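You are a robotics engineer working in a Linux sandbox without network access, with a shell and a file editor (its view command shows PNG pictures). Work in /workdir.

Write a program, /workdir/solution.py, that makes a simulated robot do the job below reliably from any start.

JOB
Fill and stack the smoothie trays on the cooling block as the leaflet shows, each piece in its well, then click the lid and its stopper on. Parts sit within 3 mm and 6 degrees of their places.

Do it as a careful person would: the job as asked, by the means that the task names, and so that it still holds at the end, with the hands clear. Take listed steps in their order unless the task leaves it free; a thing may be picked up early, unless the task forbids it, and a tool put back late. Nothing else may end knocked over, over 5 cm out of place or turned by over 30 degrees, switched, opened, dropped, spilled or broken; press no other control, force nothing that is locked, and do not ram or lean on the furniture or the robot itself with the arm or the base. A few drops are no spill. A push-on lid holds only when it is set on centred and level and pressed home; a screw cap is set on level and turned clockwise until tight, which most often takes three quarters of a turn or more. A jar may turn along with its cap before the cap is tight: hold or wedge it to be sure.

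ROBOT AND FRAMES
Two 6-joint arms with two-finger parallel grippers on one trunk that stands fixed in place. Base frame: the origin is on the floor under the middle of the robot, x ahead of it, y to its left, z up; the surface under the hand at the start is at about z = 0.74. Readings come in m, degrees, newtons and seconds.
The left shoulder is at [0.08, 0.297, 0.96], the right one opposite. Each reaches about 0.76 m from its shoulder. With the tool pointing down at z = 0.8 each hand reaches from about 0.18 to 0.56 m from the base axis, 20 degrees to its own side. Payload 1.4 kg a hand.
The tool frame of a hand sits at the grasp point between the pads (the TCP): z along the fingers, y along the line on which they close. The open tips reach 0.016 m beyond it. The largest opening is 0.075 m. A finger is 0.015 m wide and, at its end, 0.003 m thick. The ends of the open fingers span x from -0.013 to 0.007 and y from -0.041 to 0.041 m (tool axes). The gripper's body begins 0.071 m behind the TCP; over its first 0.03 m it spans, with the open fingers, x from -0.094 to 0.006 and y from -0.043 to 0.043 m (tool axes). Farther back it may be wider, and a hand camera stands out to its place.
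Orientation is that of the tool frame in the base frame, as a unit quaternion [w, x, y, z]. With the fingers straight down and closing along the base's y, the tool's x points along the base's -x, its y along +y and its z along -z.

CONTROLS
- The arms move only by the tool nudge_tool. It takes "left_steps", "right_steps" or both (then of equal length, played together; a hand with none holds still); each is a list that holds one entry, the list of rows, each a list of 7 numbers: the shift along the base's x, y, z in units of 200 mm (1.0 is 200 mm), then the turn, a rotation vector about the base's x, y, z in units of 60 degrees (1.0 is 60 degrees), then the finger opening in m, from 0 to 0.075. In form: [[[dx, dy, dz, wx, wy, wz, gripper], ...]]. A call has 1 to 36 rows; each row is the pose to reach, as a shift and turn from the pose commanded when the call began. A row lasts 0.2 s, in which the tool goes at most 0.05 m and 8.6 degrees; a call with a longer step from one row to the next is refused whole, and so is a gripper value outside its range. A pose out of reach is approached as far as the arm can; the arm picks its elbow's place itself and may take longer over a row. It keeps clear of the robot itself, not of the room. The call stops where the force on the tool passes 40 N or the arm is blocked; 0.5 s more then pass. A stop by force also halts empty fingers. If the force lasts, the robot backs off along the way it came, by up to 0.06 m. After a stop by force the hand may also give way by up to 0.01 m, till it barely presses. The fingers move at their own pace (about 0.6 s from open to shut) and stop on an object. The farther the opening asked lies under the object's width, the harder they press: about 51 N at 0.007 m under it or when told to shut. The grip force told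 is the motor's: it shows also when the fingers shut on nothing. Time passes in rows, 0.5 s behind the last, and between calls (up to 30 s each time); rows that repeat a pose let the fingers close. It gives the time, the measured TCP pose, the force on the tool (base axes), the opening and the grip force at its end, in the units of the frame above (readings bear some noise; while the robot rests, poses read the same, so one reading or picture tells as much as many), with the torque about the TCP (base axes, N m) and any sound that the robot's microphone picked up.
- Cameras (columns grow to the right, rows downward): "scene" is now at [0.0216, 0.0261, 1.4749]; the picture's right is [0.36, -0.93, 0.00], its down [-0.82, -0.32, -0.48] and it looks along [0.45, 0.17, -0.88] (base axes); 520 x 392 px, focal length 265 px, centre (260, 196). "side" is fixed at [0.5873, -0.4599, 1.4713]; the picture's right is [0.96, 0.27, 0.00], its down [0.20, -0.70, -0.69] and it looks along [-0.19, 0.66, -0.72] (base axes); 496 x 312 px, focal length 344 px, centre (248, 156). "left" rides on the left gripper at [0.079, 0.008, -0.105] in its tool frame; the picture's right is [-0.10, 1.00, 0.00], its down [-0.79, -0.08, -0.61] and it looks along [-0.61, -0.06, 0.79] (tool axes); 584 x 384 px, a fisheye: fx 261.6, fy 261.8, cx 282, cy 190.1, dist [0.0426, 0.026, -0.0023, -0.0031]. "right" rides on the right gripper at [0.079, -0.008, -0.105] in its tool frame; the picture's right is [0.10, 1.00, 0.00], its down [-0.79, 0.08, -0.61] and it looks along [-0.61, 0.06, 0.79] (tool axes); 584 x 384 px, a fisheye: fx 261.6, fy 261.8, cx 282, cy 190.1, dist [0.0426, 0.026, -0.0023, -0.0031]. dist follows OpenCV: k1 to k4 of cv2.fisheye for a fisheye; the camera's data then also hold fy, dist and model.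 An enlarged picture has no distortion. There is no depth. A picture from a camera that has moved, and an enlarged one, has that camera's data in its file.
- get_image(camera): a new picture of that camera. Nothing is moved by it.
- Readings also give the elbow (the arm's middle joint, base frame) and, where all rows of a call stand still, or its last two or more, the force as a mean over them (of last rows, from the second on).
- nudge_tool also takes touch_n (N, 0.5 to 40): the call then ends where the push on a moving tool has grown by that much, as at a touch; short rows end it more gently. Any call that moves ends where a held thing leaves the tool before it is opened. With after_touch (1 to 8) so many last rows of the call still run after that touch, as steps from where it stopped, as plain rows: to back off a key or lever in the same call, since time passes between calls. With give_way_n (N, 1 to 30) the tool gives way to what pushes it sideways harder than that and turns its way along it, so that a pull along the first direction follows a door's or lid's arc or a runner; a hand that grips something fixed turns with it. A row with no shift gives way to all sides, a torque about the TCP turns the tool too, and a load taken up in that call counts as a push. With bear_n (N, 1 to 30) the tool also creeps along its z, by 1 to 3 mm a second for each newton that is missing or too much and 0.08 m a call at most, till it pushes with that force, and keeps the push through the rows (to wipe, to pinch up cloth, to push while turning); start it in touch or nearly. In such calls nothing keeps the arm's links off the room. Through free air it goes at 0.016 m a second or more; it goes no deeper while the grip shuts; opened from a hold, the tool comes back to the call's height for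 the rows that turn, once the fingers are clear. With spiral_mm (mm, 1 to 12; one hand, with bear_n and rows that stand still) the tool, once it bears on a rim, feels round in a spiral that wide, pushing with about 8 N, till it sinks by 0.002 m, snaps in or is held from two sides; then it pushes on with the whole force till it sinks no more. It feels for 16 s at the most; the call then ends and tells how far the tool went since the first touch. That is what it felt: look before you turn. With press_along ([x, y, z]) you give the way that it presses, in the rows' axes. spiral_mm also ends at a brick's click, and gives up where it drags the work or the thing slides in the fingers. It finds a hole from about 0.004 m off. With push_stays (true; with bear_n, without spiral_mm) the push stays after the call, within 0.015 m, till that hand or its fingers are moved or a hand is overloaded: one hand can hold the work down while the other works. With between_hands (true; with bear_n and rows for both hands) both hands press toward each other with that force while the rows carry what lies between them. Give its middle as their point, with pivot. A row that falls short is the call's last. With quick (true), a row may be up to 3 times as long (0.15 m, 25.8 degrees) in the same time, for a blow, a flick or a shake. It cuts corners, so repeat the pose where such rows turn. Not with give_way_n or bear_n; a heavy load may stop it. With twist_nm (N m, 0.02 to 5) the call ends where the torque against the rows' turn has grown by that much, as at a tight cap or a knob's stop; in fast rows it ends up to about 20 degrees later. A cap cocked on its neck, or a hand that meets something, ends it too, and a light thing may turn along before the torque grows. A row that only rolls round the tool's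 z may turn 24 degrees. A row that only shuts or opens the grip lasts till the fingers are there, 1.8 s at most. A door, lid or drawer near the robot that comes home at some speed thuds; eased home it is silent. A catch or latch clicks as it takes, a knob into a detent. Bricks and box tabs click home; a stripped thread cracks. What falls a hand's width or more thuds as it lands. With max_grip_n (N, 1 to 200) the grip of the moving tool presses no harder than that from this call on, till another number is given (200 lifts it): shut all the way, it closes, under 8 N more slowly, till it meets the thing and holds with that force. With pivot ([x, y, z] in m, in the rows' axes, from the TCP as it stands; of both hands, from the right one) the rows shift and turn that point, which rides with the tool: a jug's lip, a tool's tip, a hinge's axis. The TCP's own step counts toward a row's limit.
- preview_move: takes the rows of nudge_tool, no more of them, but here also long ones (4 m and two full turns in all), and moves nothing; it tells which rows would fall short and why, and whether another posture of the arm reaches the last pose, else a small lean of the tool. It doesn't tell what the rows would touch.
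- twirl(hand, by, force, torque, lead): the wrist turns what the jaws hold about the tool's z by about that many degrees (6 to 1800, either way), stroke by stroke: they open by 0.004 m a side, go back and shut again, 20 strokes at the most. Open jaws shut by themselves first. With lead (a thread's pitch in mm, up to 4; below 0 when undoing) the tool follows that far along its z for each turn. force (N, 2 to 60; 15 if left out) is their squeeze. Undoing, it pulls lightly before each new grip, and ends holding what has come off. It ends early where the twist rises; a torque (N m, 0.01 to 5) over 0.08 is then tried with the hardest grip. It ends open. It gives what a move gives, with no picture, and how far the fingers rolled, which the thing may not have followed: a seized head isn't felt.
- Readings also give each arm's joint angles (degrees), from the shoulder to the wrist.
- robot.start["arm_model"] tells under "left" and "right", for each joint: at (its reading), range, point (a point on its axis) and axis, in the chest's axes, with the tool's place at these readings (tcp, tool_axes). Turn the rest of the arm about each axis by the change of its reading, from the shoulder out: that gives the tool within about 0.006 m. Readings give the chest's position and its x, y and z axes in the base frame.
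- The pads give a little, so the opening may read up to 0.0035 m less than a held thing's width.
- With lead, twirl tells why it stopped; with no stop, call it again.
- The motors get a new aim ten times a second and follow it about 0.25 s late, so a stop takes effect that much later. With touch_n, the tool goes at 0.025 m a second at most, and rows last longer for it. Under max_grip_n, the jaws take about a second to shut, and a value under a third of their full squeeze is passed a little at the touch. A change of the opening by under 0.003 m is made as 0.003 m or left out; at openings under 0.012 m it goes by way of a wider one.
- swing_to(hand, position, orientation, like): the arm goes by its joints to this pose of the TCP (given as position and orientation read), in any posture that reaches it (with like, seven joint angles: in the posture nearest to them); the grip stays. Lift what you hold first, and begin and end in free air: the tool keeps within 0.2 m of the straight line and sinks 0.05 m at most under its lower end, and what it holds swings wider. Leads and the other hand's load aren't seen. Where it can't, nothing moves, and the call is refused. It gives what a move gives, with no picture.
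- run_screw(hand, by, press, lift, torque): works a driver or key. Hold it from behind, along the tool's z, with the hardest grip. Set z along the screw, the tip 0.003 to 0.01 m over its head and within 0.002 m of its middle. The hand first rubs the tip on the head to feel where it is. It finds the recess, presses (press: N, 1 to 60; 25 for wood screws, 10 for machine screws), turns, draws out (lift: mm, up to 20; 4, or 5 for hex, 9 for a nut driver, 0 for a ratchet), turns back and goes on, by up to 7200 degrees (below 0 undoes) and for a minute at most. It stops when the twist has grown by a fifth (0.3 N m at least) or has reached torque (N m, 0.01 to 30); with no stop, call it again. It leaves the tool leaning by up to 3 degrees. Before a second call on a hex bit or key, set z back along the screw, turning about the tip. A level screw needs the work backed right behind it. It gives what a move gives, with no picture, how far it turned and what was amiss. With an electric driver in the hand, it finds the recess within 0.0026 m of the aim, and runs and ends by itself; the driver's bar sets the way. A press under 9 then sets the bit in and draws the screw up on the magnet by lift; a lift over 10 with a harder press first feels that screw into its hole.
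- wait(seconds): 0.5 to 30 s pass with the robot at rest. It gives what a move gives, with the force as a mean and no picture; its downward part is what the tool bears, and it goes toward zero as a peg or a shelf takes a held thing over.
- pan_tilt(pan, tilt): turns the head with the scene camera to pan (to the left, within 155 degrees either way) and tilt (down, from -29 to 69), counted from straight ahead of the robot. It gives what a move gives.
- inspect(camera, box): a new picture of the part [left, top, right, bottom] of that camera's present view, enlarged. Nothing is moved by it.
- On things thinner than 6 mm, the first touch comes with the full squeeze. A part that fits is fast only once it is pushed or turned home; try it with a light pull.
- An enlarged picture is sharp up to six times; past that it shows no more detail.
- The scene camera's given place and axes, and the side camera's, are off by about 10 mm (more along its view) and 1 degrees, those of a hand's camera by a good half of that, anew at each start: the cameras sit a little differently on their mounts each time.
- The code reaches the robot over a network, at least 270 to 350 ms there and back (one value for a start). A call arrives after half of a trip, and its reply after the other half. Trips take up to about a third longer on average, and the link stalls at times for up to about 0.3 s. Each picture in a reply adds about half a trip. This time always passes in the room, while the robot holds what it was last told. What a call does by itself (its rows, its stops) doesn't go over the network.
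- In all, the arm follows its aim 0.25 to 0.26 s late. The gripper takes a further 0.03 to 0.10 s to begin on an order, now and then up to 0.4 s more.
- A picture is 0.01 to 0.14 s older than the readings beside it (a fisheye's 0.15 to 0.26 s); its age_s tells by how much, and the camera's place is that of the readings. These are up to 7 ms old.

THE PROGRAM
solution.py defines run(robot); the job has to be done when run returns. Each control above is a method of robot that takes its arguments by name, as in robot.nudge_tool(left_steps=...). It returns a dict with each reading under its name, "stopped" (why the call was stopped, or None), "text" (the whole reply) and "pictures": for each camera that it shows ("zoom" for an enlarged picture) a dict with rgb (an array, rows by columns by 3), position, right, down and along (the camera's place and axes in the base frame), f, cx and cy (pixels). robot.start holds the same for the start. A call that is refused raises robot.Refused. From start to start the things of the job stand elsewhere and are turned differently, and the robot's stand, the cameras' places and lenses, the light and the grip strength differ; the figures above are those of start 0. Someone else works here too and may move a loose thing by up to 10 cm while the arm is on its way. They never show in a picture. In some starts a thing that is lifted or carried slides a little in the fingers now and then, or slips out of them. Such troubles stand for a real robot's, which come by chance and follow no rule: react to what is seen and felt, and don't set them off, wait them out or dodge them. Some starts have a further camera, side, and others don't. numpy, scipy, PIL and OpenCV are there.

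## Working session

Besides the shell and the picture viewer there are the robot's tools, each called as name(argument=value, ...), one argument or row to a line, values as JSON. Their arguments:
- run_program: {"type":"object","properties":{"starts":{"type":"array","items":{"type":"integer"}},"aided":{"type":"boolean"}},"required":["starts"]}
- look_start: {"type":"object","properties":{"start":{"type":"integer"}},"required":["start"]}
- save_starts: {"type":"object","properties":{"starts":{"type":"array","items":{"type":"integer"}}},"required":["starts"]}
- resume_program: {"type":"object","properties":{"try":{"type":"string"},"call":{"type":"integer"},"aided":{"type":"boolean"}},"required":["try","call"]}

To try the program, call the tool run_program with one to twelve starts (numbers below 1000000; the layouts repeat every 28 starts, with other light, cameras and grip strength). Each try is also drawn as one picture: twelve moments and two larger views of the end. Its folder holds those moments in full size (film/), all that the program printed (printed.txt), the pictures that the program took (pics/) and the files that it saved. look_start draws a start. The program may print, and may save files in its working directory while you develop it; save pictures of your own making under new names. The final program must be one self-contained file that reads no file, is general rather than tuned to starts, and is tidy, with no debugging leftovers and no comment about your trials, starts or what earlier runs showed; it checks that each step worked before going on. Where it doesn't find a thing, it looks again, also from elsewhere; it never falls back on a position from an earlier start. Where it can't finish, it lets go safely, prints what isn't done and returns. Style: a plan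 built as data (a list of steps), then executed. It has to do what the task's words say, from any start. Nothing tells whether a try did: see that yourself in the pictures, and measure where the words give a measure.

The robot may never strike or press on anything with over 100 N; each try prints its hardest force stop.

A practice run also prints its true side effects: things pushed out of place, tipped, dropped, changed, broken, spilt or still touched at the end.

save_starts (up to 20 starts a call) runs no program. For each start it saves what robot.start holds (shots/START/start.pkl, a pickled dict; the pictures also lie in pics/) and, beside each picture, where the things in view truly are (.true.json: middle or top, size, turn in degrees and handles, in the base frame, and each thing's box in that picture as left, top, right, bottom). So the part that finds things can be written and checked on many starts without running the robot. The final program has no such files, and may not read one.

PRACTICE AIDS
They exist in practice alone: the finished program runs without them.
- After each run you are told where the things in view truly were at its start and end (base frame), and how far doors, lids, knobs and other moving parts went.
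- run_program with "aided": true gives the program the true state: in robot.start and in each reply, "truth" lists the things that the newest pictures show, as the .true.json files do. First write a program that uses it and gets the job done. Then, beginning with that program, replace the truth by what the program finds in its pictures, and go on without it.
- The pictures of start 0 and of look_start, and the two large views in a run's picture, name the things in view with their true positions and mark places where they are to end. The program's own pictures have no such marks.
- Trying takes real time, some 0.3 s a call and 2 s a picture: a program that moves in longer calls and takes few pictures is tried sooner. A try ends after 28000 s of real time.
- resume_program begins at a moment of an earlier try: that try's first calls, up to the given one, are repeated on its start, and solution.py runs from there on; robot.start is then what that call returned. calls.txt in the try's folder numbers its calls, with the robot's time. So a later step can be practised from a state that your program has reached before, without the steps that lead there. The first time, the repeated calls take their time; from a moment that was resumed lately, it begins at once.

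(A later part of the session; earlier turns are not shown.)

```bash
cd /workdir && cat src/d_chain.py src/e_arm.py
```

```text
# ---------------------------------------------------------------- an arm's links

# Joints: azimuth, shoulder, elbow, wrist, side, roll.
AZIMUTH, SHOULDER, ELBOW, WRIST, SIDE, ROLL = range(6)
LOWEST = np.array([-115, -25, 35, -85, -60, -114]) * DEG
HIGHEST = np.array([115, 85, 165, 85, 60, 114]) * DEG
SPARE = np.array([5, 5, 9, 2.3, 5, 3]) * DEG
ARM_BASES = {"left": (0.06, 0.3, 0.96), "right": (0.06, -0.3, 0.96)}
SHOULDER_OUT, UPPER_ARM, FOREARM, WRIST_LINK, HAND_LINK, TCP_ASIDE = 0.02, 0.264, 0.25224, 0.074, 0.1663, 0.044
FOREARM_BEND = 13.76 * DEG


def forward(joints):
    """Tool poses, from the arm's base, for joint angles."""
    azimuth, shoulder, elbow, wrist, side, roll = np.moveaxis(np.asarray(joints)[..., None], -2, 0)
    pitch = shoulder + elbow + wrist
    links = ((UPPER_ARM, shoulder), (FOREARM, shoulder + elbow - FOREARM_BEND), (WRIST_LINK, pitch))
    reach = SHOULDER_OUT * X + sum(length * (np.sin(angle) * X + np.cos(angle) * Z) for length, angle in links)
    swing = rotation(azimuth * Z)
    axes = swing @ rotation(pitch * Y) @ rotation(-side * X) @ rotation(roll * Z)
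    return frame((swing @ reach[..., None])[..., 0] + axes @ [TCP_ASIDE, 0, HAND_LINK], axes)


def inverse(poses):
    """Joint angles for tool poses; for a pose that is too far, the elbow ends just beyond its limit."""
    axes = poses[..., :3, :3]
    x, y, z = np.moveaxis(poses[..., :3, 3] - axes @ [TCP_ASIDE, 0, HAND_LINK], -1, 0)
    azimuth = np.arctan2(y, x)
    local = rotation(-azimuth[..., None] * Z) @ axes
    pitch = np.arctan2(local[..., 0, 2], local[..., 2, 2]) % (2 * np.pi)
    out, up = np.hypot(x, y) - SHOULDER_OUT - WRIST_LINK * np.sin(pitch), z - WRIST_LINK * np.cos(pitch)
    cosine = (out ** 2 + up ** 2 - UPPER_ARM ** 2 - FOREARM ** 2) / (2 * UPPER_ARM * FOREARM)
    cosine = cosine.clip(-1, np.cos(LOWEST[ELBOW] - FOREARM_BEND - DEG))
    bend = np.arccos(cosine)
    shoulder = np.arctan2(out, up) - np.arctan2(FOREARM * np.sin(bend), UPPER_ARM + FOREARM * cosine)
    elbow = bend + FOREARM_BEND
    return np.stack([azimuth, shoulder, elbow, pitch - shoulder - elbow, np.arcsin(local[..., 1, 2].clip(-1, 1)),
                     np.arctan2(local[..., 1, 0], local[..., 1, 1])], -1)


def joint_margin(joints):
    return np.minimum(joints - LOWEST, HIGHEST - joints).min(-1)


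def shifted(joints, shifts):
    """Joint angles that shift the fingertips so; where the elbow or the wrist is at its end, the tool leans outward for it."""
    tips, outward = moved(forward(joints) @ frame(TIPS), shifts), -rotation(joints[..., AZIMUTH, None] * Z) @ Y

    def leaning(angles):
        return inverse(moved(tips, spin=angles[..., None] * outward) @ frame(-TIPS))

    lean = np.zeros(tips.shape[:-2])
    for step in 20 * DEG / 2 ** np.arange(10):
        found = leaning(lean + step)
        lean += step * (np.maximum(LOWEST[ELBOW] - found[..., ELBOW], found[..., WRIST] - HIGHEST[WRIST]) > 0.5 * DEG)
    return leaning(lean).clip(LOWEST - DEG, HIGHEST + DEG)


def raised(joints, heights):
    return shifted(joints, np.multiply.outer(heights, Z))


def derivative(function, at, step=1e-5):
    here = function(at)
    return here, np.array([function(at + step * axis) - here for axis in np.eye(len(at))]).T / step


class Calibration:
    """Where the tool and its camera truly are for given motor readings, refined by every sighting."""

    # Joint zeros, base shift, base tilt, camera turn about the fingertips, sag of five links.
    TYPICAL = np.r_[[0] * 9, np.array([0, -0.95, 0, 0, 0, 0.45, 0.2, 0.4, 0.73, 0.93]) * DEG]
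    SPREAD = np.r_[np.array([1.3, 0.25, 0.25, 2.6, 1.6, 2.6]) * DEG, 0.010, 0.010, 0.002,
                   np.array([0.25, 0.3, 0.25, 0.6, 0.15, 0.15, 0.15, 0.2, 0.2, 0.2]) * DEG]
    SHIFT_PER_WRIST_ZERO = 0.26

    def __init__(self, base, mount):
        self.base, self.mount = frame(base), mount
        self.values, self.covariance = self.TYPICAL.copy(), np.diag(self.SPREAD ** 2)

    def stand(self, values):
        return moved(self.base, values[6:9] + self.SHIFT_PER_WRIST_ZERO * values[WRIST] * X, (*values[9:11], 0))

    @staticmethod
    def deviation(joints, values):
        _, shoulder, elbow, wrist, side, _ = np.moveaxis(joints, -1, 0)
        forearm, pitch, sag = np.sin(shoulder + elbow - FOREARM_BEND), shoulder + elbow + wrist, values[14:]
        return values[:6] + np.stack([0 * side, sag[0] * np.sin(shoulder) + sag[1] * forearm, sag[2] * forearm,
                                      sag[3] * np.sin(pitch), sag[4] * np.sin(side) * np.cos(pitch), 0 * side], -1)

    def tool(self, joints, values=None):
        values = self.values if values is None else values
        return self.stand(values) @ forward(joints + self.deviation(joints, values))

    def camera(self, joints, values=None):
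        values = self.values if values is None else values
        return self.tool(joints, values) @ frame(TIPS, rotation(values[11:14])) @ frame(-TIPS) @ self.mount

    def joints(self, poses):
        true = inverse(inv(self.stand(self.values)) @ poses)
        return true - self.deviation(true - self.values[:6], self.values)

    def learn(self, joints, seen, known, covariance):
        """Take in that a thing whose pose is known was seen so from the camera. False if that can't be."""
        def mismatch(values):
            return np.concatenate(difference(self.camera(joints, values) @ seen, known))

        values = self.values
        for _ in range(3):
            residual, jacobian = derivative(mismatch, values)
            residual = residual + jacobian @ (self.values - values)
            weight = inv(jacobian @ self.covariance @ jacobian.T + covariance)
            gain = self.covariance @ jacobian.T @ weight
            values = self.values - gain @ residual
        if residual @ weight @ residual > 30:
            return False
        self.values, self.covariance = values, self.covariance - gain @ jacobian @ self.covariance
        return True



# ---------------------------------------------------------------- cameras and arms

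NO_GRIP, LIGHT_GRIP, UNLIMITED = 0.35, 1.4, 200
LEAST_STROKE = 0.003


class Camera:
    """Takes enlarged pictures of given places."""

    def __init__(self, robot, name):
        self.robot, self.name, self.lens = robot, name, robot.start["pictures"][name]
        self.fisheye, self.cast = self.lens.get("model") == "fisheye", np.array([-0.055, 0.04])

    def pixels(self, local):
        lens, off_axis = self.lens, norm(local[:, :2], axis=1, keepdims=True) + 1e-9
        angle = np.arctan2(off_axis, local[:, 2:]).clip(0, 1.4)
        if self.fisheye:
            radius = angle * (1 + sum(k * angle ** (2 * n + 2) for n, k in enumerate(lens["dist"])))
        else:
            radius = np.tan(angle)
        return local[:, :2] / off_axis * radius * lens["f"] + [lens["cx"], lens["cy"]]

    def enlarge(self, pose, window):
        return View(self.robot.inspect(camera=self.name, box=[int(v) for v in window])["pictures"]["zoom"], pose, self.cast)

    def look(self, pose, points):
        """A picture that shows some points; of a fisheye's field only the middle enlarges well."""
        size = np.array(self.lens["rgb"].shape[1::-1])
        span = np.minimum(size, size.min() - 8) if self.fisheye else size
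        low, high = (size - span) / 2, (size + span) / 2
        pixels = self.pixels(transform(inv(pose), points)).clip(low, high)
        half = np.clip((np.ptp(pixels, axis=0) / span).max(), size[0] / span[0] / 6, 1) * span / 2
        middle = np.clip((pixels.min(0) + pixels.max(0)) / 2, low + half, high - half)
        return self.enlarge(pose, [*(middle - half), *(middle + half)])


class Arm:
    """One arm: moves in joint space against the joints' friction, and knows where its hand and camera are."""

    DROOP = np.array([0, -0.18, -0.12, 0, 0, 0]) * DEG
    BACKLASH = np.array([0.18, 0.09, 0, 0, 0.08, 0.05]) * DEG
    STIFFNESS = np.array([80, 80, 80, 10, 10, 10])
    PARKED = {"left": np.array([110, 5, 100, 75, 0, 0]) * DEG, "right": np.array([-100, 5, 100, 75, 0, 0]) * DEG}

    def __init__(self, robot, side):
        self.robot, self.side, self.camera = robot, side, Camera(robot, side)
        self.links, self.clicked = np.zeros(6), False
        self.read(robot.start)
        self.aim, self.anchored, self.opening, self.shut_from = self.motors, False, WIDEST, None
        self.calibration = Calibration(ARM_BASES[side], inv(self.reading) @ camera_pose(self.camera.lens))

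    def read(self, reply):
        w, *xyz = reply[f"{self.side}_orientation"]
        self.reading = frame(reply[f"{self.side}_position"], Rotation.from_quat([*xyz, w]).as_matrix())
        angles = self.angles = list(reply[f"{self.side}_joint angles"])
        mirror = 1 if self.side == "left" else -1
        self.motors = np.array([-mirror * angles[0], angles[1], angles[3], angles[4],
                                mirror * (angles[5] - 90), -mirror * angles[6]]) * DEG
        self.links = np.clip(self.links, self.motors - self.BACKLASH, self.motors + self.BACKLASH)
        self.gap, self.grip_force = reply[f"{self.side}_finger_gap"], reply[f"{self.side}_finger_force"]
        self.clicked |= any(sound in str(reply.get("heard")) for sound in ("snap", "click"))
        return reply

    @staticmethod
    def friction(joints):
        """How far each joint's aim has to lead it; the shoulder's share grows with its load."""
        load = np.sin(joints[..., SHOULDER, None]).clip(0) * (np.arange(6) == SHOULDER)
        return (np.array([0.34, 0.75, 0.80, 0.73, 0.72, 0.69]) + 1.0 * load) * DEG

    @property
    def tool(self):
        return self.calibration.tool(self.links)

    def look(self, points):
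        view = self.camera.look(self.calibration.camera(self.links), points)
        fingers = view.cover(finger_solids(self.gap) + [PALM], self.tool)
        view.hidden = ndimage.binary_dilation(fingers, iterations=int(0.0008 * view.scale(self.tool[:3, 3])) + 2)
        return view

    def find_mount(self):
        """Find where the camera sits on the hand from the outline of the fingers."""
        view = self.camera.enlarge(self.calibration.mount, (182, 90, 382, 290))
        fingers = Shape("dark", 0.05, finger_solids(self.gap, FINGER[:3]), roughness=0.00025)
        starts = frame(np.vstack([0 * X, 0.008 * np.eye(3), -0.008 * np.eye(3)]))
        found = max((fit([view], fingers, start, freedom(0.008, 0.6, 0.6), 0.016) for start in starts), key=support_of)
        self.calibration.mount = inv(found.pose) @ self.calibration.mount

    def anchor(self):
        """Command the present pose outright, so that the commanded pose is known again."""
        pose = frame(ARM_BASES[self.side]) @ forward(self.motors)
        x, y, z, w = Rotation.from_matrix(pose[:3, :3]).as_quat().tolist()
        reply = self.robot.swing_to(hand=self.side, position=pose[:3, 3].tolist(), orientation=[w, x, y, z], like=self.angles)
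        self.aim, self.anchored = self.motors, not reply["stopped"]
        self.read(reply)

    def back_off(self):
        """After a stop, lift the hand off whatever it met and anchor it anew."""
        homeward = unit((ARM_BASES[self.side] - self.reading[:3, 3]) * [1, 1, 0])
        for shift in (0.025 * Z, 0.025 * (Z + homeward), 0.025 * (Z - homeward)):
            if not self.anchored:
                self.nudge(np.outer([0.3, 0.7, 1, 1], shift), np.zeros((4, 3)))
                with suppress(self.robot.Refused):
                    self.anchor()

    def nudge(self, shifts, spins, **options):
        rows = np.c_[np.divide(shifts, 0.2), np.divide(spins, 60 * DEG), [self.opening] * len(shifts)]
        return self.read(self.robot.nudge_tool(**{f"{self.side}_steps": [rows.tolist()]}, **options))

    def send(self, aims, hold=4, **options):
        """Command a run of joint aims, split into rows of allowed length, and let the arm come to rest."""
        rows = [self.aim]
        for aim in np.clip(aims, LOWEST - SPARE, HIGHEST + SPARE):
            shift, spin = difference(forward(aim), forward(rows[-1]))
            rows += list(np.linspace(rows[-1], aim, int(max(norm(shift) / 0.048, norm(spin) / (8.3 * DEG))) + 2)[1:])
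        rows = np.array(rows[1:] + rows[-1:] * hold)
        for first in range(0, len(rows), 36):
            batch = rows[first:first + 36]
            reply = self.nudge(*difference(forward(batch), forward(self.aim)), **options)
            self.aim = batch[-1]
            if reply["stopped"] or "out of reach" in reply["text"]:
                self.anchored = False
                raise Setback(f"the {self.side} arm did not get there: {reply['stopped'] or 'out of reach'}")
        return reply

    def rest(self, hold=1, **options):
        """Aim every joint at where it stands, so that it neither pushes nor creeps."""
        return self.send([self.motors + self.DROOP if self.anchored else self.aim], hold, **options)

    def follow(self, path, **options):
        """Run through joint waypoints, each joint led by its friction and the slower wrist joints a row ahead."""
        path = np.vstack([self.motors, path])
        ahead = np.vstack([path[1:], path[-1]])
        heading = ahead - np.vstack([path[0], path[:-1]])
        aims = np.hstack([path[:, :WRIST], ahead[:, WRIST:]])
        lead = self.friction(path) * np.tanh(heading / (0.03 * DEG))
        lead[:2, SHOULDER] *= 1.3
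        return self.send(aims + self.DROOP + lead, **options)

    def without_shoulder(self, joints, target, point, radius=0.02):
        """Joint angles that bring a point of the tool to its target while the jerky shoulder stays, if it can."""
        joints, free = joints.copy(), np.arange(6) != SHOULDER
        for _ in range(3):
            poses = self.calibration.tool(joints + 1e-5 * np.eye(7, 6, -1))
            errors = np.hstack(difference(poses @ frame(point), target @ frame(point))) * [1, 1, 1, 0.025, 0.025, radius]
            joints[free] -= np.linalg.lstsq((errors[1:] - errors[0])[free].T / 1e-5, errors[0], rcond=None)[0]
        if (joints != joints.clip(LOWEST - SPARE, HIGHEST + SPARE))[[ELBOW, WRIST]].any():
            joints = self.calibration.joints(target)
        return joints.clip(LOWEST - SPARE + DEG, HIGHEST + SPARE - DEG)

    def settle(self, target, point, tolerance, rounds, radius=0.02):
        """Creep, joint by joint, until a point of the tool is within tolerance of its target. Returns the miss."""
        lead = self.friction(self.motors)
        for attempt in range(rounds + 1):
            wanted = self.without_shoulder(self.links, target, point, radius)
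            poses = self.calibration.tool(np.vstack([self.links + np.diag(wanted - self.links), wanted]))
            errors = np.hstack(difference(poses @ frame(point), self.tool @ frame(point)))
            *misses, miss = norm(errors * [1, 1, 0.6, 0.02, 0.02, radius], axis=1)
            if miss < tolerance or attempt == rounds:
                return miss
            way = np.sign(wanted - self.links) * (np.array(misses) >= min(0.55 * tolerance, max(misses)))
            goal = np.where(way, wanted + way * self.BACKLASH, self.motors)
            shares = np.linspace(0, 1, int(miss / 0.0015) + 2)[1:, None]
            shares = np.where(np.arange(6) < WRIST, shares, np.minimum(shares + shares[0], 1))
            self.send(self.motors + shares * (goal - self.motors) + way * lead + self.DROOP)
            lead = np.clip(lead + 0.35 * way * (goal - self.motors), 0, 3 * self.friction(goal))

    def glide(self, path, pace, **options):
        """Follow a fine path at the given metres per row, starting and ending gently."""
        path = np.vstack([self.motors, path])
        shifts, spins = difference(forward(path[1:]), forward(path[:-1]))
        rows = np.r_[0, np.cumsum(np.maximum(norm(shifts, axis=1) / pace, norm(spins, axis=1) / (7 * DEG)) + 1e-9)]
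        count = int(rows[-1] + 2.5)
        speeds = np.minimum(np.minimum(np.arange(count), np.arange(count)[::-1]) * 0.4 + 0.3, 1)
        marks = np.cumsum(speeds) / speeds.sum() * rows[-1]
        return self.follow(np.transpose([np.interp(marks, rows, angles) for angles in path.T]), **options)

    def rise(self, height):
        """Lift the fingertips straight up by a little."""
        self.glide([self.without_shoulder(self.motors, moved(self.tool, height * Z), TIPS)], 0.004, hold=1)

    def poise(self, target, point, height):
        """Go to a height over the target, with the shoulder already where the target needs it."""
        joints = self.without_shoulder(self.calibration.joints(target), moved(target, height * Z), point)
        self.glide([joints], 0.007)

    def drift(self, point, depth):
        """How far a point of the tool goes sideways as the shoulder alone lets it down by some depth."""
        way = transform(forward(self.motors + 1e-5 * np.eye(6)[SHOULDER]), point) - transform(forward(self.motors), point)
        return way * [1, 1, 0] * depth / -way[2]

    def dip(self):
        """Sink by about a centimetre on the shoulder's arc, which keeps the hand's aim better than a straight path."""
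        start = self.motors + self.DROOP + self.friction(self.motors) * np.eye(6)[SHOULDER]
        self.send(np.linspace(start, start + 2 * DEG * np.eye(6)[SHOULDER], 7), hold=2)

    def push(self, joints, point, force):
        """Aim past some joint angles by as much as the soft joints yield to a force through a point of the tool."""
        places = (forward(joints + 1e-5 * np.eye(7, 6, -1)) @ frame(point))[:, :3, 3]
        torques = (places[1:] - places[0]) / 1e-5 @ force
        self.send(np.linspace(self.aim, joints + self.DROOP + torques / self.STIFFNESS, 6)[1:], hold=3)

    def press(self, target, point):
        """Push straight down at the target, harder and harder, till something clicks; then ease off."""
        joints = self.calibration.joints(target)
        for force in (8, 14, 20, 26, 32, 37):
            if not self.clicked:
                self.push(joints, point, -force * Z)
        self.push(joints, point, 0 * Z)

    def set_fingers(self, opening, force=UNLIMITED):
        self.opening = opening
        self.send([self.aim], hold=2 if opening else 9, max_grip_n=force)

    def open(self, opening):
        self.opening, self.shut_from = opening, None
        self.rest(hold=3, max_grip_n=UNLIMITED)

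    def shut(self, force, width):
        """Shut the fingers with some force or, without one, as gently as soft food of that width needs."""
        self.shut_from = self.opening
        self.rest()
        if force:
            self.set_fingers(0.0, force)
        else:
            self.pinch(width - 0.001)

    def pinch(self, gap):
        """Close to a gap by the fingers' least stroke, and to ever smaller ones till they press.

        Less than that stroke is asked for, so that no way is left over which would set off another, crushing one.
        """
        for attempt in range(8):
            if attempt:
                self.set_fingers(gap + LEAST_STROKE + 0.005)
            self.set_fingers(gap + LEAST_STROKE)
            start = self.gap
            for share in (0.67, 0.8, 0.93):
                if start - self.gap < 0.001:
                    self.set_fingers(start - share * LEAST_STROKE)
            if self.grip_force > LIGHT_GRIP:
                break
            gap -= 0.0006 if self.grip_force > NO_GRIP else 0.001
```

```bash
cd /workdir && cat src/f_room.py
```

```text
# ---------------------------------------------------------------- finding things

SURE, LIKELY = 0.42, 0.35
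IN_A_WELL = freedom(0.004, 0.3, 10, 0.0003)


@dataclass(eq=False)
class Thing:
    """support: how well the pictures bear its pose out; 0 where the pose is only reckoned."""
    kind: str
    pose: np.ndarray
    support: float = 0.0

    @property
    def place(self):
        return self.pose[:3, 3]

    @property
    def middle(self):
        return transform(self.pose, SHAPES[self.kind].middle)


def small_things(view, kinds, z, table_edge, expected=False):
    """The patches in a view that have the colour and about the outline of a small part with its middle at height z.

    A part that is expected there may be half hidden. Else the stopper has to stand alone, unlike a patch in a cloth's pattern.
    """
    height, width = view.hidden.shape
    pixels = np.stack(np.meshgrid(np.arange(width), np.arange(height)), -1)
    points, usable = view.on_plane(pixels, z), ~view.hidden & (view.on_plane(pixels, TABLE_Z)[..., 0] > table_edge)
    scale = view.scale(points[height // 2, width // 2])
    tone = chroma(cv2.GaussianBlur(view.rgb, (0, 0), min(0.0013 * scale, 2.5))) - view.cast
    rival = np.min([colour_distance(tone, colour) for colour in ("grey", "wood")], 0).clip(0, 1.7)
    found = []
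    for kind in kinds:
        shape, clearing = SHAPES[kind], 0.022 if kind == "stopper" and not expected else 0.008
        like = (colour_distance(tone, shape.colour) < rival) & usable
        density = cv2.GaussianBlur(like.astype(np.float32), (0, 0), 0.007 * scale)
        peaks = (density == ndimage.maximum_filter(density, int(0.025 * scale) | 1)) & (density > 0.4) & (density < 0.99)
        patch = points[like]
        for centre in points[peaks]:
            for _ in range(3):
                near = patch[norm(patch - centre, axis=1) < 1.2 * shape.radius + 0.003]
                centre = near.mean(0) if len(near) else centre
            if len(near) < 10 or view.shows(view.project(around(centre, 0.012))).mean() < (0.55 if expected else 1):
                continue
            along = np.linalg.eigh(np.cov(near[:, :2].T))[1][:, 1]
            pose = level(centre - shape.middle, np.arctan2(along[1], along[0]))
            covered = view.cover(shape.solids, pose)
            nearby = (norm(patch - centre, axis=1) < shape.radius + clearing).sum()
            overlap = (covered & like).sum() / (nearby + (covered & ~like).sum() - 0.5 * expected * (covered & view.hidden).sum())
            if overlap > 0.25:
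                found.append(Thing(kind, pose, overlap))
    return found


def distinct(things):
    kept = []
    for thing in sorted(things, key=support_of, reverse=True):
        if all(norm(thing.place - other.place) > 0.019 for other in kept):
            kept.append(thing)
    return kept


def drop_of(kind, poses):
    """How far a part's lowest point lies under its origin."""
    return -(poses[..., 2, :3] @ np.vstack(BODIES[kind]).T).min(-1)


def well_seat(tray_pose, well, kind):
    return tray_pose @ frame((*WELLS[well], WELL_FLOOR_Z + drop_of(kind, np.eye(4))))


def around(place, radius):
    return circle(radius, 0, count=12)[0] + place


def apart(kind, pose, other):
    """How far a part's outskirts move between two poses."""
    shift, spin = difference(pose, other)
    return norm(shift) + SHAPES[kind].radius * norm(spin)


def resting_pose(views, thing, floors, may_lie_flat):
    """Fit a small part, lying flat on one of the floors if the pictures allow that, else toppled or leaning."""
    kind, shape = thing.kind, SHAPES[thing.kind]

    def best(places, turns, floors, loose, reach):
        starts = [frame(views[0].on_plane(views[0].project(place), floor + drop_of(kind, axes) + axes[2, :3] @ shape.middle), axes[:3, :3])
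                  @ frame(-shape.middle) for place, axes, floor in product(places, turns, floors)]
        return max((fit(views, shape, start, loose, reach, slack=0.003) for start in starts), key=support_of)

    upright = turn(Z, yaw_of(thing.pose))
    flat = best([thing.middle], [upright], floors, freedom(0.01, 0.3, 20, 0.002 if kind == "stopper" else 0.0007), 0.008)
    if may_lie_flat and flat.support > (0.66 if len(floors) == 1 else 0.72):
        return flat
    places = [thing.middle, transform(flat.pose, shape.middle)]
    sides = [upright @ turn(Z, yaw * DEG) @ turn(X, tilt * DEG)
             for yaw, tilt in product(range(0, 360, 24 if kind in ROUND else 180), TOPPLED_REST[kind])]
    toppled = best(places, sides, [np.mean(floors)], freedom(0.005, 3, 15, 0.001 + np.std(floors)), 0.006)
    if not may_lie_flat:
        return toppled
    slopes = upright @ frame(axes=rotation([0 * X, *around(0, 25 * DEG)[::3]]))
    leaning = best(places[1:], [*slopes, thing.pose, toppled.pose], [min(floors) + 0.002], freedom(0.005, 12, 20, 0.003), 0.005)
    doubts = [(flat, 0), (toppled, 0.045), (leaning, 0.16 if len(floors) == 1 else 0.07)]
    return max(doubts, key=lambda entry: entry[0].support - entry[1])[0]


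def holder_in(view, board):
    """The stopper's wooden ring, told from the wooden board by its dark hole."""
    cell = 0.001
    rgb, points = from_above(view, board[:3, 3], 0.17, BOARD_Z + 0.008, cell)
    radii = norm(np.mgrid[-13:14, -13:14], axis=0)
    ring = ((radii > 6.5) & (radii < 10.8)).astype(np.float32)
    match = np.pad(cv2.matchTemplate(rgb.mean(-1), ring, cv2.TM_CCOEFF_NORMED), 13)
    match *= cv2.blur(view.likeness(rgb, "wood"), (15, 15)) > 0.5
    best = np.unravel_index(match.argmax(), match.shape)
    return [Thing("holder", level(points[best] - 0.004 * Z), match[best])] if match[best] > 0.45 else []


def corner_heights(pose):
    return transform(pose, box((*-RIM_HALF, 0), (*RIM_HALF, 0)))[..., 2]


def nested(thing, base):
    """Whether a tray lies level in the rim of the part below it."""
    offset = inv(base.pose @ frame(RISE[thing.kind] * Z)) @ thing.pose
    return np.abs(corner_heights(offset)).max() < 0.0025 and norm(offset[:2, 3]) < 0.12


class Room:
    """What stands where on the table, as the head camera sees it."""

    def __init__(self, robot):
        self.robot, self.camera = robot, Camera(robot, "scene")
        self.things, self.stacked = [], ["block"]
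        self.board, self.overview, self.stack_view = None, None, None
        self.misalignment, self.relays, self.phantoms = np.eye(4), [], []
        self.turn_head(*HEAD_POSES[0])

    def turn_head(self, pan, tilt):
        self.robot.pan_tilt(pan=pan, tilt=tilt)
        self.head = camera_pose(self.robot.get_image(camera="scene")["pictures"]["scene"])

    @property
    def eye(self):
        return self.head @ self.misalignment

    def look(self, points):
        return self.camera.look(self.eye, points)

    def without_leaflet(self, view):
        """Blank out the leaflet in a view, since its pictures look like the parts."""
        view.hidden = view.cover(LEAFLET[3:], frame(self.board[:3, 3]))
        return view

    def without_walls(self, view, place):
        """Blank out those walls of the stack that stand between a view's camera and a place."""
        pose = self.top.pose
        eye, spot = transform(inv(pose), [view.pose[:3, 3], place])
        for axis, side in product((0, 1), (1, -1)):
            if (side * eye[axis] > RIM_HALF[axis]) != (side * spot[axis] > RIM_HALF[axis]):
                low = np.r_[-RIM_HALF, TABLE_Z - pose[2, 3]]
                low[axis] = RIM_HALF[axis] - WALL
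                view.hidden |= view.cover([tile * [side, side, 1] for tile in tiles(low, (*RIM_HALF, 0.0015))], pose)
        return view

    def all(self, *kinds):
        return [thing for thing in self.things if thing.kind in kinds]

    def the(self, kind):
        if not self.all(kind):
            raise Setback(f"the {kind} is not in sight")
        return self.all(kind)[0]

    @property
    def top(self):
        return self.the(self.stacked[-1])

    def level_camera(self):
        """Correct the camera's height and tilt so that the rims lie level at their known heights."""
        rims = self.all("block", *TRAYS)
        corners = transform(np.array([rim.pose for rim in rims]), box((*-RIM_HALF, 0), (*RIM_HALF, 0)))
        heights = np.array([[USUAL_TOP[rim.kind]] for rim in rims])

        def correction(values):
            return moved(self.eye, values[0] * Z, (*values[1:], 0)) @ inv(self.eye)

        def errors(values):
            return (transform(correction(values), corners)[..., 2] - heights).ravel() / 0.0005

        values = np.zeros(3)
        for loss in ("soft_l1", "cauchy"):
            values = least_squares(errors, values, loss=loss, x_scale=0.01).x
        self.misalignment = inv(self.head) @ correction(values) @ self.eye
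        self.things = []

    def flat_guesses(self, kind, view):
        """Rough poses for the block, a tray or the lid, the likeliest first."""
        shape, stack_z = SHAPES[kind], USUAL_TOP["block"] + sum(RISE[part] for part in {kind, *self.stacked})
        guesses = [thing.pose for thing in self.all(kind)]
        if kind == "lid":
            guesses += [pose for top in self.all(self.stacked[-1]) for pose in lid_guesses(view, top.place, 0.22, stack_z)]
            guesses += [] if kind in self.stacked else lid_guesses(view, (0.45, 0.1), 0.5, USUAL_TOP[kind])
        else:
            depth = BLOCK_HEIGHT if kind == "block" else TRAY_HEIGHT
            for z in {stack_z} if kind in self.stacked else {stack_z, USUAL_TOP[kind]}:
                guesses += [match_box(view, pixels, z, depth)[0] for pixels in blobs(view.mask(shape.colour))[:2]]

        def merit(found):
            return found.support * view.shows(view.project(samples(view, shape, found.pose)[0])).mean()

        rough = [fit([view], shape, guess, freedom(0.01, 1.5, 5, 0.006), 0.012) for guess in guesses]
        return [found.pose for found in sorted(rough, key=merit, reverse=True) if merit(found) > 0.1]

    def find_flat(self, kind, view):
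        """Find the block, a tray or the lid in a view, and refine it in a closer one unless it stands as before."""
        shape, known = SHAPES[kind], self.all(kind)
        if known and known[0].support:
            again = fit([view], shape, known[0].pose, freedom(0.003, 0.1, 2, 0.0003), 0.004)
            if again.support > 0.3 and apart(kind, again.pose, known[0].pose) < 0.0015:
                return known
        for guess in self.flat_guesses(kind, view)[:2]:
            close = self.without_leaflet(self.look(around(guess[:3, 3], 0.125)))
            found = fit([close], shape, guess, freedom(0.01, 3, 3, 0.015), 0.008)
            for spin in around(0, 14 * DEG)[::3] @ guess[:3, :3].T:
                if found.support < 0.55:
                    leaning = fit([close], shape, moved(guess, spin=spin), freedom(0.02, 10, 8), 0.02)
                    found = max(found, leaning, key=support_of)
            if found.support > 0.4:
                half_turn = any(found.pose[:3, 0] @ thing.pose[:3, 0] < 0 for thing in known)
                return [Thing(kind, found.pose @ turn(Z, np.pi * half_turn), found.support)]
        return []

    def find_board(self):
        """Find the board that holds the pieces."""
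        rgb, points = from_above(self.overview, (0.5, 0.0), 0.45, BOARD_Z, 0.003)
        wood = ndimage.binary_closing(self.overview.likeness(rgb, "wood") > 0.5)
        patches = [patch for patch in blobs(wood) if len(patch) > 2000]
        if patches:
            patch = min(patches, key=lambda patch: patch[:, 1].mean())
            centre, sides, degrees = cv2.minAreaRect(points[patch[:, 1], patch[:, 0], :2].astype(np.float32))
            if self.board is None or norm(np.sort(sides)[::-1] - 2 * BOARD_HALF) < 0.012:
                self.board = level((*centre, BOARD_Z), (degrees + 90 * (sides[0] < sides[1])) * DEG)
        if self.board is None:
            raise Setback("the board with the pieces is not in sight")

    @property
    def boards(self):
        """The poses and half sizes of the pieces' board and of the trays' board beside it."""
        return [(self.board, BOARD_HALF), (moved(self.board, TRAY_BOARD_OFFSET), TRAY_BOARD_HALF)]

    @property
    def table_edge(self):
        return self.board[0, 3] - BOARD_HALF[0] - BOARD_TO_TABLE_EDGE

    def floors(self, place):
        """The heights of the surfaces that a small part at this place may rest on."""
        heights = [TABLE_Z]
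        slabs = [(pose, half, 0) for pose, half in self.boards]
        slabs += [(thing.pose, RIM_HALF, FLOOR_Z[thing.kind]) for thing in self.all(*FLOOR_Z)]
        slabs += [(lid.pose, -0.015, KNOB_HEIGHT - 0.003) for lid in self.all("lid")]
        for pose, half, floor in slabs:
            local = transform(inv(pose), place)[:2]
            inside = (half - np.abs(local)).min()
            if inside > -0.035:
                heights = heights * int(inside < 0.015) + [transform(pose, (*local, floor))[2]]
        return [height for height in heights if abs(height + 0.01 - place[2]) < 0.035] or heights

    def top_up(self, pose):
        """Of a piece's two look-alike poses the one whose top faces up or, if it is toppled, the way that it fell."""
        fall = self.board[:3, :2] @ (transform(inv(self.board), pose[:3, 3])[:2] / BOARD_HALF) ** 5
        for place, way in self.relays:
            fall = way if norm(place - pose[:3, 3]) < 0.03 else fall
        return pose @ turn(X, np.pi * (pose[:3, 2] @ (fall if tilt_of(pose) > TOPPLED else Z) < 0))

    def find_small(self, view, expected=False):
        """The small parts in a view, other than those on the stack; less is made of one that a hand looked for in vain."""
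        top, hidden = self.top, view.hidden
        view.hidden = (hidden | view.cover(LEAFLET[int(expected):], frame(self.board[:3, 3]))
                       | view.cover([box((*-RIM_HALF - 0.002, TABLE_Z - top.place[2]), (*RIM_HALF + 0.002, 0))], top.pose))
        found, view.hidden = small_things(view, SMALL, BOARD_Z + 0.008, self.table_edge, expected), hidden
        for thing in found:
            height = np.mean(self.floors(thing.place)).clip(0, BOARD_Z + LID_HEIGHT) + drop_of(thing.kind, thing.pose)
            thing.pose[:3, 3] = view.on_plane(view.project(thing.place), height)
            in_vain = sum(kind == thing.kind and norm(place - thing.place) < 0.025 for kind, place in self.phantoms)
            thing.support -= max(thing.support - LIKELY, 0) * (1 - 0.35 ** in_vain)
        return found

    def spotted(self, view, thing):
        """How far from its supposed place a view shows a small part, if it shows it near there."""
        found = small_things(view, [thing.kind], thing.middle[2], self.table_edge, expected=True)
        near = [other for other in found if norm(other.middle - thing.middle) < 0.021]
        return distinct(near)[0].middle - thing.middle if near else None

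    def find_on_stack(self, view):
        """The pose of the stack's top in a view, and the small parts on it: those in a well, and any that show beside them."""
        top, found = self.top, []
        pose = fit([view], SHAPES[top.kind], top.pose, freedom(0.003, 1, 2), 0.004).pose
        view.hidden = hidden = view.hidden | ~view.cover([box((*-RIM_HALF + WALL, 0), (*RIM_HALF - WALL, 0))], pose)
        for kind in PIECES if top.kind in TRAYS else ():
            like = view.mask(kind)
            for seat in [well_seat(pose, well, kind) for well in WELLS if well.startswith("long") == (kind in LONG)]:
                covered = view.cover(BODIES[kind], seat)
                share = (like & covered).sum() / (covered.sum() + 1)
                if share > 0.35:
                    piece = fit([view], SHAPES[kind], seat, IN_A_WELL, 0.005)
                    found += [Thing(kind, piece.pose, 1 + share)] if piece.support > 0.35 else []
        seated = view.cover([transform(thing.pose, 1.12 * BODIES[thing.kind][0]) for thing in found])
        view.hidden, kinds = hidden | seated, {"block": (), "lid": ("stopper",)}.get(top.kind, PIECES)
        found += small_things(view, kinds, pose[2, 3] + FLOOR_Z[top.kind] + 0.009, self.table_edge, expected=True)
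        view.hidden = hidden
        return pose, found

    def on_stack(self, thing):
        local = transform(inv(self.top.pose), thing.place)
        return (np.abs(local[:2]) < RIM_HALF).all() and local[2] > WELL_FLOOR_Z

    def sits(self, kind, seat, leeway=1.0):
        """Whether a piece of this kind lies flat in its seat on top of the stack; in doubt a closer look decides."""
        def fits(view):
            found = fit([view], SHAPES[kind], seat, IN_A_WELL, 0.005)
            shift, spin = np.divide(difference(found.pose, seat), leeway)
            return found.support > 0.38 / leeway and norm(shift) < 0.0021 and (kind in ROUND or abs(spin[2]) < 8 * DEG)

        there = any(norm(thing.place - seat[:3, 3]) < 0.012 for thing in self.all(kind))
        return there and (fits(self.stack_view) or fits(self.look(around(seat[:3, 3], 0.03))))

    def follow_stack(self):
        """Find the top of the stack again, and move along with it what is known to lie on it."""
        top = self.top
        for found in self.find_flat(top.kind, self.look(around(top.place, 0.25))):
            motion = found.pose @ inv(top.pose)
            for thing in list(filter(self.on_stack, self.things)):
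                thing.pose = motion @ thing.pose

    def survey_flats(self, clicked=()):
        """Find the trays, the lid and the top of the stack; the arms have to be out of the way."""
        view = self.overview = self.look(box((0.24, -0.4, TABLE_Z), (0.75, 0.84, BOARD_Z + TRAY_HEIGHT)))
        if self.board is None:
            tones = chroma(from_above(view, (0.55, 0.1), 0.3, TABLE_Z, 0.01)[0]).reshape(-1, 2)
            view.cast = self.camera.cast = commonest_tone(tones, view.cast)
        self.find_board()
        self.without_leaflet(view)
        flats = [thing for kind in RISE if kind not in self.stacked for thing in self.find_flat(kind, view)]
        top = self.all(self.stacked[-1])
        over = [thing for thing, base in product(flats, top) if norm(thing.place - base.place) < 0.1]
        if over and (nested(over[0], top[0]) if over[0].kind in TRAYS else over[0].kind in clicked):
            self.stacked.append(over[0].kind)
            self.things = flats
        else:
            self.things = flats + (top if over else self.find_flat(self.stacked[-1], view) or top)

    def survey_small(self):
        """Find the pieces, the stopper and its holder: on the board, and wherever else one seems to lie."""
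        found = [thing for thing in distinct(self.find_small(self.overview)) if thing.support > LIKELY]
        views = [self.look(box((-0.13, -0.2, 0), (0.13, 0.2, 0)) + self.board[:3, 3] + ahead * X) for ahead in (-0.09, 0.11)]
        holders = [holder for view in views for holder in holder_in(view, self.board)]
        for place in [thing.place for thing in found] + [place for place, _ in self.relays[-1:]]:
            if not any(view.shows(view.project(around(place, 0.02))).all() for view in views):
                views.append(self.look(around(place, 0.13)))
        for thing in found:
            thing.support *= 0.6
        self.stack_view = self.look(around(self.top.place - 0.01 * Z, 0.115))
        self.top.pose, on_stack = self.find_on_stack(self.stack_view)
        found += holders + [thing for view in views for thing in self.find_small(view)] + on_stack
        self.things += distinct([thing for thing in found if thing.support > LIKELY])

    def search(self, kind):
        """Look for a part all over the table, patch by patch and with the head turned other ways."""
        best = []
        for pan, tilt in HEAD_POSES[::-1]:
            self.turn_head(pan, tilt)
            found = []
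            for left, top in product((0, 150, 300), (30, 180)) if kind in SMALL else ():
                found += self.find_small(self.camera.enlarge(self.eye, (left, top, left + 220, top + 166)))
            if kind not in SMALL:
                found += self.find_flat(kind, self.without_leaflet(self.camera.enlarge(self.eye, (0, 0, 520, 392))))
            best = distinct([thing for thing in found if thing.kind == kind and thing.support > SURE])[:1] or best
        return best
```

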